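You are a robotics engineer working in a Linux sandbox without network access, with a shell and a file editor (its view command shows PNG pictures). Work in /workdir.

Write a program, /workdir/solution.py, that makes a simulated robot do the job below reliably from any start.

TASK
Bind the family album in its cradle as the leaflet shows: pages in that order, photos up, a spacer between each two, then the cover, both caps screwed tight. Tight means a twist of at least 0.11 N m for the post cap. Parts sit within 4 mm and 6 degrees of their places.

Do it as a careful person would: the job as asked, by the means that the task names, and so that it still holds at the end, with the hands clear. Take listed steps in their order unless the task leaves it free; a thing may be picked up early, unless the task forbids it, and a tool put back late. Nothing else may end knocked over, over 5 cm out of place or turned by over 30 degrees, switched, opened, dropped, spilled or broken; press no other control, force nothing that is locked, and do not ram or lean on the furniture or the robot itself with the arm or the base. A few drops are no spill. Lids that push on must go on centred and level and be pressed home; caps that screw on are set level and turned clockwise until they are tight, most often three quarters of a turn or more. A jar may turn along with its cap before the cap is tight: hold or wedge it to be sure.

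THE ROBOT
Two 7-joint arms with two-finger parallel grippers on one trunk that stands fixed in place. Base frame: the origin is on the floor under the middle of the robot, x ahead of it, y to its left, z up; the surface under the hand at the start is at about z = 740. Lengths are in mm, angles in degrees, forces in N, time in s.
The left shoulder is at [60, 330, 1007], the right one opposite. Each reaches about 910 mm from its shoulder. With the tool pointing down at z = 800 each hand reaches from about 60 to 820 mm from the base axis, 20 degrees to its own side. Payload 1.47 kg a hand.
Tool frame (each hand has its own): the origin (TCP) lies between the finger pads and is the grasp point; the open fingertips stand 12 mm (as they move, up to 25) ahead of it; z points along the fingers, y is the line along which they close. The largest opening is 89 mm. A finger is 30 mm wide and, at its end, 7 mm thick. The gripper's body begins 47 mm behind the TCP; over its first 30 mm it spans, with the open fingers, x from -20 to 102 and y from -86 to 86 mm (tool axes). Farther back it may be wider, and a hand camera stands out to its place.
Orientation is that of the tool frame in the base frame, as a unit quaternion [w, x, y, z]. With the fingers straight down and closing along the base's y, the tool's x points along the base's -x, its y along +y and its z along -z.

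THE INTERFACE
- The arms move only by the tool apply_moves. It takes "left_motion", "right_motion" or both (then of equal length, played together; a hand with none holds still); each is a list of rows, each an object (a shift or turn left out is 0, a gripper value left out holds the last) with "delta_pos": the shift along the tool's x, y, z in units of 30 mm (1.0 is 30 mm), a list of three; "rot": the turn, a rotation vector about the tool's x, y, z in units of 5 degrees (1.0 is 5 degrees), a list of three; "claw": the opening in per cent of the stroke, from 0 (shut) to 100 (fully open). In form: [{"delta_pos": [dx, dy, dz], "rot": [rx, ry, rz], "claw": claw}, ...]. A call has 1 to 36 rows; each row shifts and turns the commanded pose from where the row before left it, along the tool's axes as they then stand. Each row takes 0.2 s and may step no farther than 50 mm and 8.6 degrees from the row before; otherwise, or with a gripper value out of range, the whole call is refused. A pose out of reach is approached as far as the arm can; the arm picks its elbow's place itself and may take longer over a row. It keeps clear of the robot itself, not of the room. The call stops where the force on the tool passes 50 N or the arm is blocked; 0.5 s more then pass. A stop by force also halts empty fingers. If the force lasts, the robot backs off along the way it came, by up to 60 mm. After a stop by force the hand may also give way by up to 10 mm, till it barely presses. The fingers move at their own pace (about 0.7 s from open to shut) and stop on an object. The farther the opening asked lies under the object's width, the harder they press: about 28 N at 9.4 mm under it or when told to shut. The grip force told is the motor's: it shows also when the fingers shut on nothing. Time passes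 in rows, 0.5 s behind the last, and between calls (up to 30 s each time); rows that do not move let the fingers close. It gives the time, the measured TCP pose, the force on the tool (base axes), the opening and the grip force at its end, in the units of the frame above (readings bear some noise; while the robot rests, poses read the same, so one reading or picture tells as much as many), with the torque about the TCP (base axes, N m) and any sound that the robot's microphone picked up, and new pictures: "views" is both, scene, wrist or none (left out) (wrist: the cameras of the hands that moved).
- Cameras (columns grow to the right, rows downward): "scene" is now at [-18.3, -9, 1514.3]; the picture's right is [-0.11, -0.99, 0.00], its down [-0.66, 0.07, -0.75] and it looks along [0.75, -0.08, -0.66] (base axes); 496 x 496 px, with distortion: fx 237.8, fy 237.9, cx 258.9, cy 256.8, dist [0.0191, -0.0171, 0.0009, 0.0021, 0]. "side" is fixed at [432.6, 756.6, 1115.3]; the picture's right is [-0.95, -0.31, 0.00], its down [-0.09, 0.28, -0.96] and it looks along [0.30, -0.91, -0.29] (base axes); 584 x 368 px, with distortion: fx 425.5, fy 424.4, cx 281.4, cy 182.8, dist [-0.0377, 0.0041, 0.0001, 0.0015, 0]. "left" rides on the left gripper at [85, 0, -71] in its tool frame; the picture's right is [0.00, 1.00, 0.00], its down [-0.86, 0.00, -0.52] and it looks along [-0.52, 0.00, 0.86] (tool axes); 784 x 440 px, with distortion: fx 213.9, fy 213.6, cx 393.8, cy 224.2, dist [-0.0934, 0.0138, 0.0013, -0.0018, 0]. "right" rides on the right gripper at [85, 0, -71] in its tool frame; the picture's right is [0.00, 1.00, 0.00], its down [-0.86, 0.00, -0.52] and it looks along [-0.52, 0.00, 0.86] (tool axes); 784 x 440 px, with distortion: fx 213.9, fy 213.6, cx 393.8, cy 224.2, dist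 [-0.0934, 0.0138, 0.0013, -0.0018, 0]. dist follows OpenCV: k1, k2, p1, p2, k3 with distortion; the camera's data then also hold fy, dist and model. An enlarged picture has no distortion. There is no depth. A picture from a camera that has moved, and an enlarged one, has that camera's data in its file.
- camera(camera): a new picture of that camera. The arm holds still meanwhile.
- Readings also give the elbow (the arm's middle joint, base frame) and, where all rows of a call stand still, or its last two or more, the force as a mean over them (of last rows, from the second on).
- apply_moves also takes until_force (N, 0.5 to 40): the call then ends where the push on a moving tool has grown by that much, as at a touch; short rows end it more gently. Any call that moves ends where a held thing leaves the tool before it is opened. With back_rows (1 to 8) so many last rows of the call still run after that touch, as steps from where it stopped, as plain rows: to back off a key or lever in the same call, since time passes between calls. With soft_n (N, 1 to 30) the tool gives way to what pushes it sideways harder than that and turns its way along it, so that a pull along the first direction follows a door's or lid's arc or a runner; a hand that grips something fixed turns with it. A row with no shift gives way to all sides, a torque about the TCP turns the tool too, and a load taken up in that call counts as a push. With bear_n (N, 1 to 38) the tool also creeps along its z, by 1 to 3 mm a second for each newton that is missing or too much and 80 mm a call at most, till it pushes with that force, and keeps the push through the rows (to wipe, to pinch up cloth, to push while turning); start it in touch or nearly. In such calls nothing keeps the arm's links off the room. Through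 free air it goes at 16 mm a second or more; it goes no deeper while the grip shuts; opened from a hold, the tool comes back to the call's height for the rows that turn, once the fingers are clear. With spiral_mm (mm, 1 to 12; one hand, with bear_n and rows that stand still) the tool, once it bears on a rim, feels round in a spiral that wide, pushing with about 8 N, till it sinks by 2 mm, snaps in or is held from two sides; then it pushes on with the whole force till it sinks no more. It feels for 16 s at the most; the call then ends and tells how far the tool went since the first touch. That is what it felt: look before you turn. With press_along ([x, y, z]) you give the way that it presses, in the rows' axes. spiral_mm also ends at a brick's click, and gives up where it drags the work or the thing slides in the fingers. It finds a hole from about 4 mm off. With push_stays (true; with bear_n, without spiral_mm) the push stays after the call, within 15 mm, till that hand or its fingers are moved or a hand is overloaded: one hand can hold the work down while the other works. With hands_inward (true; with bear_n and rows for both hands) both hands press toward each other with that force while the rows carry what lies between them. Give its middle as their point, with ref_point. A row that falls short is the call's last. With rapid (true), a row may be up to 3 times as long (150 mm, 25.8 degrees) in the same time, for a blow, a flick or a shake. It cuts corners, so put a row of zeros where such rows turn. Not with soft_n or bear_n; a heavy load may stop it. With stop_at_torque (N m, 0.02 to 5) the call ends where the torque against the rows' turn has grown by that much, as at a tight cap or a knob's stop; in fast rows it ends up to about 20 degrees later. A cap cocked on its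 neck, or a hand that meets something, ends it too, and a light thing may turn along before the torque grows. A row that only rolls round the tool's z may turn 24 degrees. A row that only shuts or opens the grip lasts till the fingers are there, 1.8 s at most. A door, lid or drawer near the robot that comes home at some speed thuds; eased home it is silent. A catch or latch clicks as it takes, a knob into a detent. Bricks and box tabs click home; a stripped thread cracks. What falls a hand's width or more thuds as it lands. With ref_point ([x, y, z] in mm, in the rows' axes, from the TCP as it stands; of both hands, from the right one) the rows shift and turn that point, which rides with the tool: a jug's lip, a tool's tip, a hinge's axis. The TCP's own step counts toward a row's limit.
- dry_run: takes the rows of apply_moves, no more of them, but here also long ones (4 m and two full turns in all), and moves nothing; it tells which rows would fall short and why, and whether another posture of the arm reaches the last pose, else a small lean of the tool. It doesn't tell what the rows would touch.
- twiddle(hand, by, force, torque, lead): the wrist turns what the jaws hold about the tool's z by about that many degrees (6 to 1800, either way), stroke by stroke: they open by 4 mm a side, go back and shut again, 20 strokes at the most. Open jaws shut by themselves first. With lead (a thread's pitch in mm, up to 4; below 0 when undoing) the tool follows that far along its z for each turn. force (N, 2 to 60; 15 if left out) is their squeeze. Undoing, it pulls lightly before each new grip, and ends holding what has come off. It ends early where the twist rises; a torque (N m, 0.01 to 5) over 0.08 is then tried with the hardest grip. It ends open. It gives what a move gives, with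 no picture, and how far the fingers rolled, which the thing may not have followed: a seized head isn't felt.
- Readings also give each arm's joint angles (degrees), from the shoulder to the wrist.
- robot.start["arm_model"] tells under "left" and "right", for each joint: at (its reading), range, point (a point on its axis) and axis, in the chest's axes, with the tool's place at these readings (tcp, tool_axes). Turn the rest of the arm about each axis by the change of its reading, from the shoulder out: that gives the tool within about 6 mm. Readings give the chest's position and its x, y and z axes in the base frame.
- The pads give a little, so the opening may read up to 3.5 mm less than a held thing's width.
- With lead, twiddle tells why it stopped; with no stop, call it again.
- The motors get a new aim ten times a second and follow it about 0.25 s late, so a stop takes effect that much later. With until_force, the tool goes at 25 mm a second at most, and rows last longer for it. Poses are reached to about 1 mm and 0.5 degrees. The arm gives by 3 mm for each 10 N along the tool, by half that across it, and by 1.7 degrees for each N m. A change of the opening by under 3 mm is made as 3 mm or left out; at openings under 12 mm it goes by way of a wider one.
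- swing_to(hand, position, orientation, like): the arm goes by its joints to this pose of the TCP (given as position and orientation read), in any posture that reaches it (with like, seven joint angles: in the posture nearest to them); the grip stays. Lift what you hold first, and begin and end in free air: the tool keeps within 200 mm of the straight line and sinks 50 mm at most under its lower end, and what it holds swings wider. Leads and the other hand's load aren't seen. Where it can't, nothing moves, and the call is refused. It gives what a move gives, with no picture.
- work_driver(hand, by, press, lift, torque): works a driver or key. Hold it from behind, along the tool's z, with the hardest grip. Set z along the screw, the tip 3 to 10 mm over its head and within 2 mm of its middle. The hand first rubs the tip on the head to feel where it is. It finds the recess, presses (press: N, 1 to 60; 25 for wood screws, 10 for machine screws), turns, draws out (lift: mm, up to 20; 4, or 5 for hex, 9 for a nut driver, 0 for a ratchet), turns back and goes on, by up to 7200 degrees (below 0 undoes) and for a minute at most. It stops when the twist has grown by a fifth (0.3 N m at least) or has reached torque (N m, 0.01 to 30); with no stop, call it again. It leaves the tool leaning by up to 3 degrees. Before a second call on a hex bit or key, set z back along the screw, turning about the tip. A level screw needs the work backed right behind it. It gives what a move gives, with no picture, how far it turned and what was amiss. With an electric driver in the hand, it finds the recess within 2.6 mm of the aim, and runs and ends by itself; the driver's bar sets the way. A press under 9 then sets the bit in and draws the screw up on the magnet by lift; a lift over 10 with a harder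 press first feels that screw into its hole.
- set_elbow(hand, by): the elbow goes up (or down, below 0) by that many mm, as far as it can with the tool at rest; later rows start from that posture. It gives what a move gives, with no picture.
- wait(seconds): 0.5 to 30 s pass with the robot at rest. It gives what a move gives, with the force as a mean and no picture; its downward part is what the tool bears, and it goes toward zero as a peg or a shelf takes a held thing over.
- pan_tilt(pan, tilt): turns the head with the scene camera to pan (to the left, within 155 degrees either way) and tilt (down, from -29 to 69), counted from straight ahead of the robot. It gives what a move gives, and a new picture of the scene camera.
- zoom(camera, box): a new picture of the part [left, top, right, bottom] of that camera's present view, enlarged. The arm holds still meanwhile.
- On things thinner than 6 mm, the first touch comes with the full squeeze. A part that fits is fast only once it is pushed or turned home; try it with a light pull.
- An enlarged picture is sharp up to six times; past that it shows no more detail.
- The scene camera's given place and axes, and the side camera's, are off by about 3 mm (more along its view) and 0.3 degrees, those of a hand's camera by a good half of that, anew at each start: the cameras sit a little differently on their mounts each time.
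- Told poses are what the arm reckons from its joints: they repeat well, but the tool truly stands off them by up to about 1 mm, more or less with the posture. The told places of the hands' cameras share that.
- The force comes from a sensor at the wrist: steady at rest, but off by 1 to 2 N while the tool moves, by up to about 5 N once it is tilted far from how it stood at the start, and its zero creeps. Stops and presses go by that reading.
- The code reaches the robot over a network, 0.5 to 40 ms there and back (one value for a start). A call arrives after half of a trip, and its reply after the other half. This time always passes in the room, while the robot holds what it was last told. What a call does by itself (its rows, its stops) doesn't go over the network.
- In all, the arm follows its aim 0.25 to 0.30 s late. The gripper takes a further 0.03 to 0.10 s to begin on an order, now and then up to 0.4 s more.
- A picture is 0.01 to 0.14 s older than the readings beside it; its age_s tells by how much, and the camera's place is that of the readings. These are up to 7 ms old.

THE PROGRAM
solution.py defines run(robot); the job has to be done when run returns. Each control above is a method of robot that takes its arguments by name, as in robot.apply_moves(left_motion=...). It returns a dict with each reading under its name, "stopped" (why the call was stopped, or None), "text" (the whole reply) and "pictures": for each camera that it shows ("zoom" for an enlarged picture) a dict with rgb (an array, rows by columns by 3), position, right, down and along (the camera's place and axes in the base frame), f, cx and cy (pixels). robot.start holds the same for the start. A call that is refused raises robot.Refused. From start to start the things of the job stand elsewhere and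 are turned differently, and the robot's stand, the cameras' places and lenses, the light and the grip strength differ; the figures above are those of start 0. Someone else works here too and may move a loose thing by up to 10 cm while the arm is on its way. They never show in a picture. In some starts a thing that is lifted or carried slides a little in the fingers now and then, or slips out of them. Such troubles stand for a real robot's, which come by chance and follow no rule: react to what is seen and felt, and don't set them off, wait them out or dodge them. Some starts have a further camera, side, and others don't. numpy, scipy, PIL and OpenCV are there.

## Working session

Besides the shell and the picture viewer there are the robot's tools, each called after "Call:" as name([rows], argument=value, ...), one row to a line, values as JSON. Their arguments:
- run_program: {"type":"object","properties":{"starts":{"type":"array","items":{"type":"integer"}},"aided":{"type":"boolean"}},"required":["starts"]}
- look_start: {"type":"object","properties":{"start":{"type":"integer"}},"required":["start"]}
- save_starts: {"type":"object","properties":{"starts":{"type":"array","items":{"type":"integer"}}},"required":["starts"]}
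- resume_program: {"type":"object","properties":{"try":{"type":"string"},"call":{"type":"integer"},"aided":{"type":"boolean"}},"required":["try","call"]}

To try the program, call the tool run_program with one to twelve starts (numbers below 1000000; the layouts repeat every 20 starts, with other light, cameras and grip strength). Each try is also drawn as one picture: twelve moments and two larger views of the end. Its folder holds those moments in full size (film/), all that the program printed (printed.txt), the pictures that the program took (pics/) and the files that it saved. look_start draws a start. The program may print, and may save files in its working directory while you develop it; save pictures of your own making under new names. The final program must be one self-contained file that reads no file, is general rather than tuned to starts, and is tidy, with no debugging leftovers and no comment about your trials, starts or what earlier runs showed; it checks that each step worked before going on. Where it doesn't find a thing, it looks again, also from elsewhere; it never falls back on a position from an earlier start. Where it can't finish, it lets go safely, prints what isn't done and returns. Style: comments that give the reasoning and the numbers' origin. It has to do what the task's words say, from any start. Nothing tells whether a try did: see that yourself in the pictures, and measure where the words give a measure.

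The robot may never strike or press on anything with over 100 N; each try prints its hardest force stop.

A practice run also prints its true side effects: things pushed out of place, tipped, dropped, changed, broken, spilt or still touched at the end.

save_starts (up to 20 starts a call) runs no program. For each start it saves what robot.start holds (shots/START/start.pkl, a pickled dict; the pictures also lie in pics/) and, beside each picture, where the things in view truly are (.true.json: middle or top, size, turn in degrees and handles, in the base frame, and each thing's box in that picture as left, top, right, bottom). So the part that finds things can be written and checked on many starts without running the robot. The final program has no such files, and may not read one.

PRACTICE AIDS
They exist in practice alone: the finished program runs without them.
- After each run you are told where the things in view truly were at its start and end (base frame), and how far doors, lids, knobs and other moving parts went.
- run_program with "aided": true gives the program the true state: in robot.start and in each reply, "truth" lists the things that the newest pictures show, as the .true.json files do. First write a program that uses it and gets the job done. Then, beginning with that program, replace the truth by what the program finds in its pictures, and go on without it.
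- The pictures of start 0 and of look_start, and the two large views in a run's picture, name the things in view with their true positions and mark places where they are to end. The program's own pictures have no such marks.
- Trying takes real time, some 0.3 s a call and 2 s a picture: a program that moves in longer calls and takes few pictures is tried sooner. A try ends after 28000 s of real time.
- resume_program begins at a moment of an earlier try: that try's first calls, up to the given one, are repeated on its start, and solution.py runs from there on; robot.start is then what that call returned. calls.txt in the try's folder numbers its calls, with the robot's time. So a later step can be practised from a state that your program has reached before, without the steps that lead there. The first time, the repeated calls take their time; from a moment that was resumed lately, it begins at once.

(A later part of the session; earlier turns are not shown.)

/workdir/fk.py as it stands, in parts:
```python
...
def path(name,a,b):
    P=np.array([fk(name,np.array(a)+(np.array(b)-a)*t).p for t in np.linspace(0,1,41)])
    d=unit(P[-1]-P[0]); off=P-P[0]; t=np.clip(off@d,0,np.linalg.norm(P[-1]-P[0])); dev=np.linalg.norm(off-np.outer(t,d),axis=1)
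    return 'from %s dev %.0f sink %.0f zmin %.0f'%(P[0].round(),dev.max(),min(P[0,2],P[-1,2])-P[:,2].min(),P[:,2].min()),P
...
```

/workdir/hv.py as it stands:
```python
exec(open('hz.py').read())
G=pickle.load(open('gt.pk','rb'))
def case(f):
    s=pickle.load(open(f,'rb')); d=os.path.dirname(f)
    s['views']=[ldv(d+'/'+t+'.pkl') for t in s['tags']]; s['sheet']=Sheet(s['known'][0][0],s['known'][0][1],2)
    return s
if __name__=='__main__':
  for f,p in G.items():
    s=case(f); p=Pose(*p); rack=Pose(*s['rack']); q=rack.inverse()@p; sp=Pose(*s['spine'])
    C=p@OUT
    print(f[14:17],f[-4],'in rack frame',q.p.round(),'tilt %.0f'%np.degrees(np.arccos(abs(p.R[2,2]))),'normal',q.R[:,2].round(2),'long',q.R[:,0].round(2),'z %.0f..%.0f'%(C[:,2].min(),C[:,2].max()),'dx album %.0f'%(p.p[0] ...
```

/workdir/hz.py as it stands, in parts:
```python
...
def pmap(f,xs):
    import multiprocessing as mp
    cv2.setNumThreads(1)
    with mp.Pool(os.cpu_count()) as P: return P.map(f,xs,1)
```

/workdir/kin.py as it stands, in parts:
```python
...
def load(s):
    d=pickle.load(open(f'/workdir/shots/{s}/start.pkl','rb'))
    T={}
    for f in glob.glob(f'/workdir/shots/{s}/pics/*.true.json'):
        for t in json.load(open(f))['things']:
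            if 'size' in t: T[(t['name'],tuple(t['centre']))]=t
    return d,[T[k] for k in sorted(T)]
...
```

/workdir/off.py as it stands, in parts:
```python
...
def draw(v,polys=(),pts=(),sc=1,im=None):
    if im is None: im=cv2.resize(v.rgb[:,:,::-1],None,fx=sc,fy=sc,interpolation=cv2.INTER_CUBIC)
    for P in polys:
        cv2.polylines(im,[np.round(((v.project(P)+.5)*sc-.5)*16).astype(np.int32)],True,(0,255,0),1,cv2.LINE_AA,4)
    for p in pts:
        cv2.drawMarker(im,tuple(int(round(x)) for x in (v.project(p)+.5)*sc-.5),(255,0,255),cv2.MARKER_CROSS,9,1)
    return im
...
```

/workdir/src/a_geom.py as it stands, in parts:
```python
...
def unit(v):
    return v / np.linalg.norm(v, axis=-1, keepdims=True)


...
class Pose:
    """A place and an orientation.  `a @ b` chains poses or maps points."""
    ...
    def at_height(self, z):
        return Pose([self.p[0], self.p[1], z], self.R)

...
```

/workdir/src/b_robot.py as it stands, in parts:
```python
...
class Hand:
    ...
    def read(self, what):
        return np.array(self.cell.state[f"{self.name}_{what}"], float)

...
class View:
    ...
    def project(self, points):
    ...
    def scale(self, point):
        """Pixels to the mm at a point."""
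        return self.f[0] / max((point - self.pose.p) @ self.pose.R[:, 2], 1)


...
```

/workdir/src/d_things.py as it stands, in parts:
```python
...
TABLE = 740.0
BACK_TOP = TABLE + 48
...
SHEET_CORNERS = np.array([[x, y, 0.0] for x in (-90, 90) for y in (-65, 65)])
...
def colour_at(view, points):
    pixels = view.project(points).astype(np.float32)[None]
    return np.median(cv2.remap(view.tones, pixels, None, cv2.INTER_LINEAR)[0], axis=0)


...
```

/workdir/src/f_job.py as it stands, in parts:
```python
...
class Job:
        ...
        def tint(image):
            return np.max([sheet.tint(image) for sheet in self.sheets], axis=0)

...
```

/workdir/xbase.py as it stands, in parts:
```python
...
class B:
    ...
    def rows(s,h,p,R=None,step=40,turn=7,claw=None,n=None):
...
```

View /workdir/v/a.jpg

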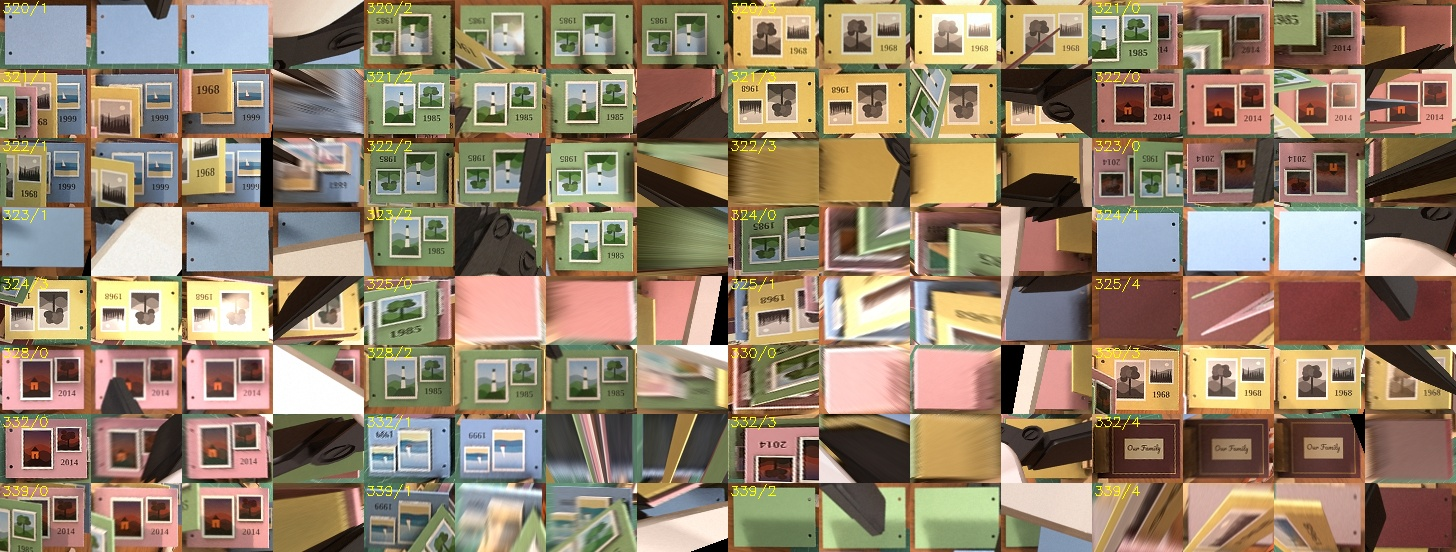

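```bash
cd /workdir; cat > hunt.py <<'E'
def hued(colour, A=0.15, B=0.6, C=0.7, D=0.02):
    to_chroma = np.float32([[0, 0], [0.71, 0.41], [0, 0.82]])
    chroma = colour @ to_chroma
    frame = np.column_stack([unit(chroma), unit(chroma)[::-1] * [1, -1]])
    def like(image):
        along, across = np.moveaxis(image @ (to_chroma @ frame), -1, 0)
        off = [across / (D + A * np.abs(along)), (along / np.linalg.norm(chroma) - 0.95) / B, (image[..., 0] - colour[0]) / C]
        return 1 / (1 + sum(x ** 2 for x in off) ** 2)
    return like

def rim_fit(views, images, places, turns, gap):
    """For many poses of a sheet: how well its rim fits, in the mean over the pictures."""
    corners = places[:, None] + np.einsum("nij,kj->nki", turns.as_matrix(), SHEET_CORNERS[[0, 1, 3, 2]])
    share = np.linspace(0.06, 0.94, 8)[:, None]
    fit = 0
    for view, image in zip(views, images):
        quad = view.project(corners).astype(np.float32)
        side = np.roll(quad, -1, 1) - quad
        area = side[:, 0, 0] * side[:, 1, 1] - side[:, 0, 1] * side[:, 1, 0]
        out = unit(side[..., ::-1] * np.float32([1, -1])) * (gap(view) * np.sign(area))[:, None, None]
        rim = quad[:, :, None] + share * side[:, :, None]
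        inside, outside = (cv2.remap(image, (rim + way * out[:, :, None]).reshape(len(rim), -1, 2).astype(np.float32), None,
                                     cv2.INTER_LINEAR) for way in (-1, 1))
        if MODE == 1:
            fit += (inside - outside).mean(1) / len(views); continue
        contrast = ((inside - outside) ** 2) @ np.float32([0.36, 1, 1, 0])
        fit += ((inside[..., 3] - 0.5 * outside[..., 3]) * contrast / (contrast + 0.04)).mean(1) / len(views)
    return fit


def hunt(views, tint, middle, reach, seed=0):
    rng = np.random.default_rng(seed)
    places = middle + rng.uniform(-1, 1, (30000, 3)) * reach
    turns = Rotation.random(len(places), rng)
    layers = [np.dstack([view.tones, tint(cv2.GaussianBlur(view.tones, (0, 0), 0.7))]).astype(np.float32) for view in views]
    if MODE == 1: layers = [np.ascontiguousarray(l[..., 3]) for l in layers]
    for blur, count in zip(np.geomspace(16, 1, 36), np.geomspace(3000, 150, 36).astype(int)):
        def gap(view):
            return max(blur * view.scale(middle), 1.2)
        images = [cv2.GaussianBlur(layer, (0, 0), 0.5 * gap(view)) for view, layer in zip(views, layers)]
        fit = rim_fit(views, images, places, turns, gap)
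        lowest = places[:, 2] - np.abs(turns.as_matrix()[:, 2, :2]) @ [90, 65]
        fit -= 0.01 * np.maximum(TABLE - blur - lowest, 0)
        order = np.argsort(-fit)[:count]
        best = float(fit[order[0]]), Pose(places[order[0]], turns[order[0]].as_matrix())
        parents = np.repeat(order, 10)
        noise = rng.normal(size=(len(parents), 6)) * blur * rng.uniform(0, 1.5, (len(parents), 1))
        places, turns = places[parents] + noise[:, :3], turns[parents] * Rotation.from_rotvec(noise[:, 3:] / 70)
    return best
E
cat > ht.py <<'E'
exec(open('hv.py').read().split("if __name__")[0]); exec(open('hunt.py').read())
import time
MODE=int(sys.argv[1]); PAR=[float(x) for x in sys.argv[2:]]
def one(f):
    s=case(f); t0=time.time()
    mid=Pose(*s['rack']).p+[-40,60,100]
    sc,p=hunt(s['views'],hued(s['sheet'].colour,*PAR),mid,[240,330,100])
    if f in G:
        g=Pose(*G[f]); err=np.linalg.norm((p@OUT)[:,None]-g@OUT,axis=2).min(1).max(); tilt=np.degrees(np.arccos(abs(g.R[2,2])))
    else: err=tilt=-1
    return f,sc,(p.p,p.R),err,tilt,time.time()-t0
R=pmap(one,sorted(glob.glob('runs/056*/stray*.pk'))); pickle.dump(R,open('ht.pk','wb'))
for f,sc,p,err,tilt,t in R:
    if not 0<=err<10: print(f[14:17],f[-4],'%.2f err %.0f tilt %.0f'%(sc,err,tilt),p[0].round(),end='; ')
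print('\n',sum(0<=r[3]<10 for r in R),len(G),'time %.1f'%np.mean([r[-1] for r in R]),'scores ok',np.round(sorted(r[1] for r in R if 0<=r[3]<10),2))
E
python ht.py 2; python ht.py 1
```

```text
320 0 0.21 err -1 tilt -1 [709. -29. 788.]; 320 4 0.20 err -1 tilt -1 [839. -95. 870.]; 322 3 0.26 err 18 tilt 49 [ 451. -278.  809.]; 323 0 0.27 err 335 tilt 72 [561. 123. 786.]; 323 1 0.22 err 16 tilt 1 [ 353. -326.  755.]; 323 2 0.18 err 25 tilt 61 [ 475. -252.  844.]; 323 4 0.12 err -1 tilt -1 [688. 113. 833.]; 324 0 0.27 err 360 tilt 86 [663.  71. 789.]; 324 4 0.16 err -1 tilt -1 [819.  15. 828.]; 328 1 0.07 err -1 tilt -1 [841.  -0. 953.]; 330 1 0.07 err -1 tilt -1 [764.  83. 931.]; 339 1 0.11 err 34 tilt 88 [ 520. -235.  843.]; 339 4 0.14 err 272 tilt 44 [765. -91. 821.]; 
 25 32 time 3.9 scores ok [0.11 0.16 0.18 0.23 0.23 0.24 0.24 0.25 0.25 0.26 0.27 0.27 0.27 0.27 0.28 0.29 0.3  0.32 0.34 0.38 0.38 0.39 0.41 0.48 0.55]
320 0 0.27 err -1 tilt -1 [709. -30. 789.]; 320 4 0.17 err -1 tilt -1 [946. -94. 768.]; 322 3 0.30 err 18 tilt 49 [ 451. -279.  808.]; 323 1 0.28 err 16 tilt 1 [ 353. -326.  755.]; 323 2 0.25 err 26 tilt 61 [ 474. -259.  842.]; 323 4 0.14 err -1 tilt -1 [718. 136. 825.]; 324 0 0.35 err 360 tilt 86 [663.  71. 789.]; 324 4 0.16 err -1 tilt -1 [819.  14. 828.]; 328 1 0.08 err -1 tilt -1 [ 838. -122.  988.]; 330 1 0.06 err -1 tilt -1 [222.   0. 832.]; 339 1 0.19 err 33 tilt 88 [ 521. -236.  841.]; 339 4 0.13 err 309 tilt 44 [787. -74. 802.]; 
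 26 32 time 2.7 scores ok [0.17 0.21 0.25 0.26 0.3  0.3  0.31 0.31 0.33 0.33 0.34 0.34 0.35 0.35 0.36 0.36 0.37 0.41 0.42 0.42 0.42 0.42 0.43 0.51 0.52 0.66]
```

```bash
cd /workdir; ls ht.pk hunt.py gt.pk; cat > h2.py <<'E'
exec(open('hv.py').read().split("if __name__")[0])
R=pickle.load(open('ht.pk','rb')); rows=[]
for f,sc,p,err,tilt,t in R:
    if 10<=err<100:
        s=case(f); p=Pose(*p); g=Pose(*G[f]); ims=[]
        for v in s['views']:
            im=draw(v,[p@OUT]); cv2.polylines(im,[v.project(g@OUT).astype(np.int32)],True,(255,0,255),1)
            c=np.clip(v.project(p.p),0,700).astype(int); r=min(int(150*v.scale(p.p)),390); im=cv2.copyMakeBorder(im,400,900,400,900,0)[c[1]+400-r:c[1]+400+r,c[0]+400-r:c[0]+400+r]
            ims.append(cv2.resize(im,(240,240),interpolation=cv2.INTER_AREA))
        rows.append(np.hstack(ims))
cv2.imwrite('v/a.jpg',np.vstack(rows))
E
python h2.py
```

```text
gt.pk
ht.pk
hunt.py
```

View /workdir/v/a.jpg

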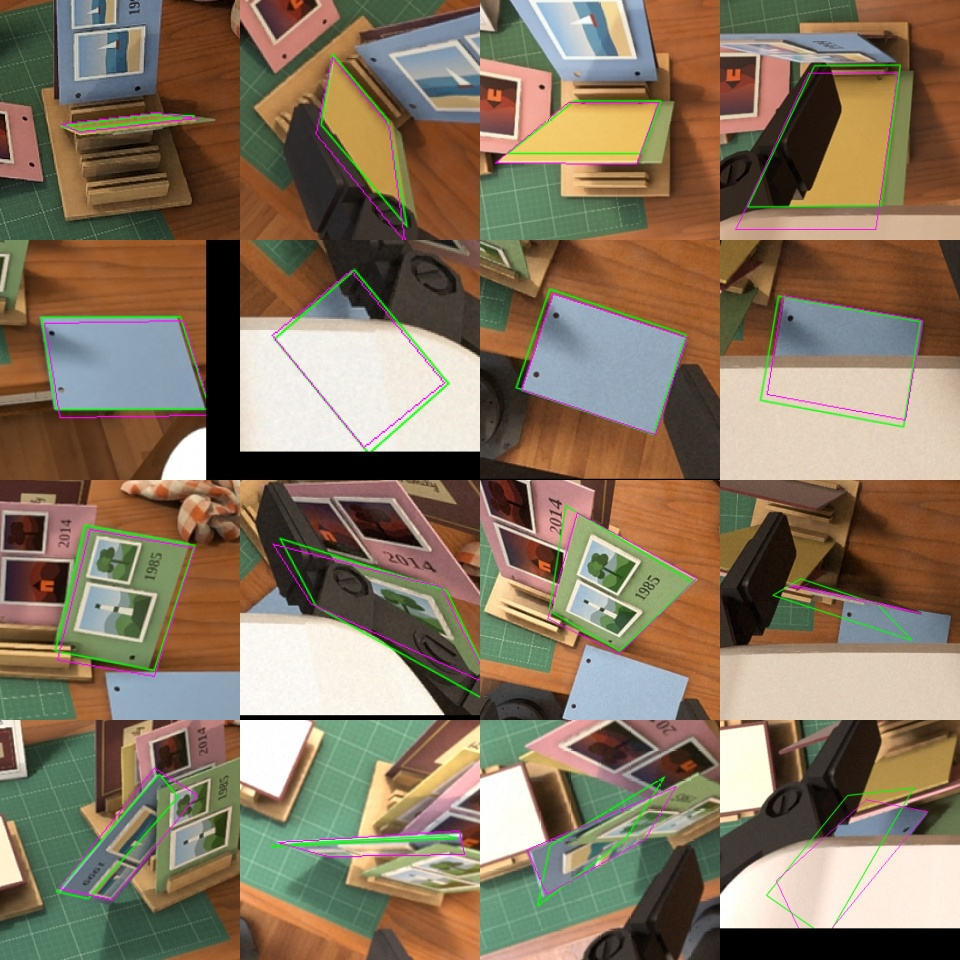

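```bash
cd /workdir; cat > h3.py <<'E'
exec(open('hv.py').read().split("if __name__")[0])
for f in sorted(glob.glob('runs/056*/stray0.pk')):
    s=case(f); paper=Pose(*s['spine']).at_height(BACK_TOP)@Pose([0,-88.4,0])
    P=paper@np.array([[x,y,0] for x in (-40,0,40) for y in (-50,0,50)])
    print(f[14:17],fc(s['sheet'].colour),'|',*[fc(colour_at(v,P)) for v in s['views'][:2]], s['call'], [l.split(':')[1].strip()[:70] for l in open(os.path.dirname(f)+'/log.txt') if 'calibrate: [' in l][1:])
E
python h3.py
```

```text
320 5.2/  40/0.34 | 5.5/  75/0.17 5.4/  95/0.07 58 ['[709.05 -39.51 788.     1.47  -0.49  -1.69] [0.1]']
321 5.2/  37/0.32 | 5.5/  81/0.14 5.6/  90/0.13 56 ['[559.25 -39.96 788.    -2.41   1.16   1.48] [0.05]']
322 5.0/  37/0.31 | 5.2/  70/0.18 5.4/  72/0.18 58 ['[509.54   8.5  788.    -0.1    0.71  -3.09] [0.42]']
323 5.1/  42/0.33 | 5.6/  90/0.11 5.6/  90/0.11 56 ['[561.1  110.79 788.     1.81   0.85  -2.06] [0.16]']
324 5.2/  36/0.31 | 5.5/  84/0.10 5.6/  30/0.00 56 ['[661.32  58.99 788.     0.28  -0.29  -1.08] [0.16]']
325 5.2/  39/0.31 | 5.4/  75/0.13 5.6/   0/0.00 56 ['[609.7  -90.13 788.    -0.79   0.4    2.28] [0.08]']
328 5.3/  33/0.28 | 5.6/  90/0.03 5.6/  90/0.01 58 ['[661.     8.44 788.     0.49   1.44  -2.87] [0.49]']
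330 5.3/  39/0.36 | 5.6/  91/0.08 5.6/   0/0.00 56 ['[559.72  59.67 788.    -1.28   0.45   4.43] [0.11]']
332 5.2/  38/0.31 | 5.5/ 105/0.05 5.5/  67/0.13 58 ['[559.53  59.24 788.    -1.9   -1.    -0.67] [0.15]']
339 5.2/  37/0.30 | 5.5/  85/0.12 5.6/-150/0.00 56 ['[609.01 -39.06 788.     0.38  -1.34   0.37] [0.08]']
```

```bash
cd /workdir; cat > hunt.py <<'E'
def hued(colour):
    """How like a colour each pixel is in any slant of the light: its hue stays within some
    10 degrees, while saturation and brightness stray far."""
    plane = np.float32([[0, 0], [0.71, 0.41], [0, 0.82]])
    chroma = colour @ plane
    plane = plane @ np.column_stack([chroma, chroma[::-1] * [1, -1]]) / (chroma @ chroma)

    def likeness(image):
        along, across = np.moveaxis(image @ plane, -1, 0)
        offs = (across / (0.15 * np.abs(along) + 0.02 / np.linalg.norm(chroma)),
                (along - 0.95) / 0.6, (image[..., 0] - colour[0]) / 0.7)
        return np.float32(1 / (1 + sum(off ** 2 for off in offs) ** 2))
    return likeness


def rim_fit(view, likeness, places, turns, gap):
    """For many poses of a sheet: how far its margin has the colour and the outside has not."""
    def round_(corners, gap):
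        quad = view.project(places[:, None] + corners @ turns.transpose(0, 2, 1))
        side = np.roll(quad, -1, 1) - quad
        way = np.sign(side[:, 0, 0] * side[:, 1, 1] - side[:, 0, 1] * side[:, 1, 0])
        start = quad + unit(side[..., ::-1] * [1, -1]) * gap * way[:, None, None]
        rim = np.float32(start[:, :, None]) + np.float32(np.linspace(0.06, 0.94, 8))[:, None] * np.float32(side[:, :, None])
        return cv2.remap(likeness, rim.reshape(len(rim), -1, 2), None, cv2.INTER_LINEAR)

    corners = SHEET_CORNERS[[0, 1, 3, 2]]
    inside = np.minimum(round_(corners, -gap), round_(corners - 7 * np.sign(corners), 0))
    return (inside - round_(corners, gap)).mean(1)


def hunt(views, tint, middle, reach, seed=0):
    """A sheet in any pose within reach of a point, as (score, pose).  Of random poses, the
    fittest are varied again and again, in ever sharper pictures."""
    chance = np.random.default_rng(seed)
    places = middle + chance.uniform(-1, 1, (30000, 3)) * reach
    turns = Rotation.random(len(places), chance)
    layers = [tint(cv2.GaussianBlur(view.tones, (0, 0), 0.7)) for view in views]
    for blur, count in zip(np.geomspace(16, 1, 36), np.geomspace(3000, 150, 36).astype(int)):
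        R = turns.as_matrix()
        sunk = TABLE - blur - places[:, 2] + np.abs(R[:, 2, :2]) @ [90, 65]
        fit = -0.01 * np.maximum(sunk, 0)
        for view, layer in zip(views, layers):
            gap = max(blur * view.scale(middle), 1.2)
            fit += rim_fit(view, cv2.GaussianBlur(layer, (0, 0), gap / 2), places, R, gap) / len(views)
        fittest = np.argsort(-fit)[:count]
        best = float(fit[fittest[0]]), Pose(places[fittest[0]], R[fittest[0]])
        parents = np.repeat(fittest, 10)
        change = chance.normal(size=(len(parents), 6)) * chance.uniform(0, 1.5 * blur, (len(parents), 1))
        places, turns = places[parents] + change[:, :3], turns[parents] * Rotation.from_rotvec(change[:, 3:] / 70)
    return best
E
sed -i 's/hued(s\[.sheet.\].colour,\*PAR)/hued(s["sheet"].colour)/' ht.py; python ht.py 1
```

```text
320 0 0.12 err -1 tilt -1 [708. -34. 791.]; 320 4 0.15 err -1 tilt -1 [708. -32. 790.]; 322 3 0.27 err 18 tilt 49 [ 451. -278.  809.]; 323 1 0.27 err 16 tilt 1 [ 353. -326.  755.]; 323 2 0.25 err 26 tilt 61 [ 474. -259.  843.]; 323 4 0.11 err -1 tilt -1 [762.  97. 847.]; 324 0 0.15 err 358 tilt 86 [662.  68. 790.]; 324 4 0.14 err -1 tilt -1 [820.  14. 828.]; 328 1 0.07 err -1 tilt -1 [810.  14. 945.]; 330 1 0.05 err -1 tilt -1 [223.  -2. 833.]; 332 3 0.14 err 56 tilt 76 [ 463. -219.  834.]; 339 1 0.15 err 36 tilt 88 [ 518. -235.  849.]; 339 4 0.11 err 109 tilt 44 [ 620. -355.  770.]; 
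 25 32 time 4.9 scores ok [0.14 0.16 0.23 0.23 0.23 0.23 0.27 0.27 0.3  0.3  0.3  0.32 0.32 0.32 0.34 0.35 0.37 0.4  0.41 0.41 0.41 0.41 0.5  0.5  0.65]
```

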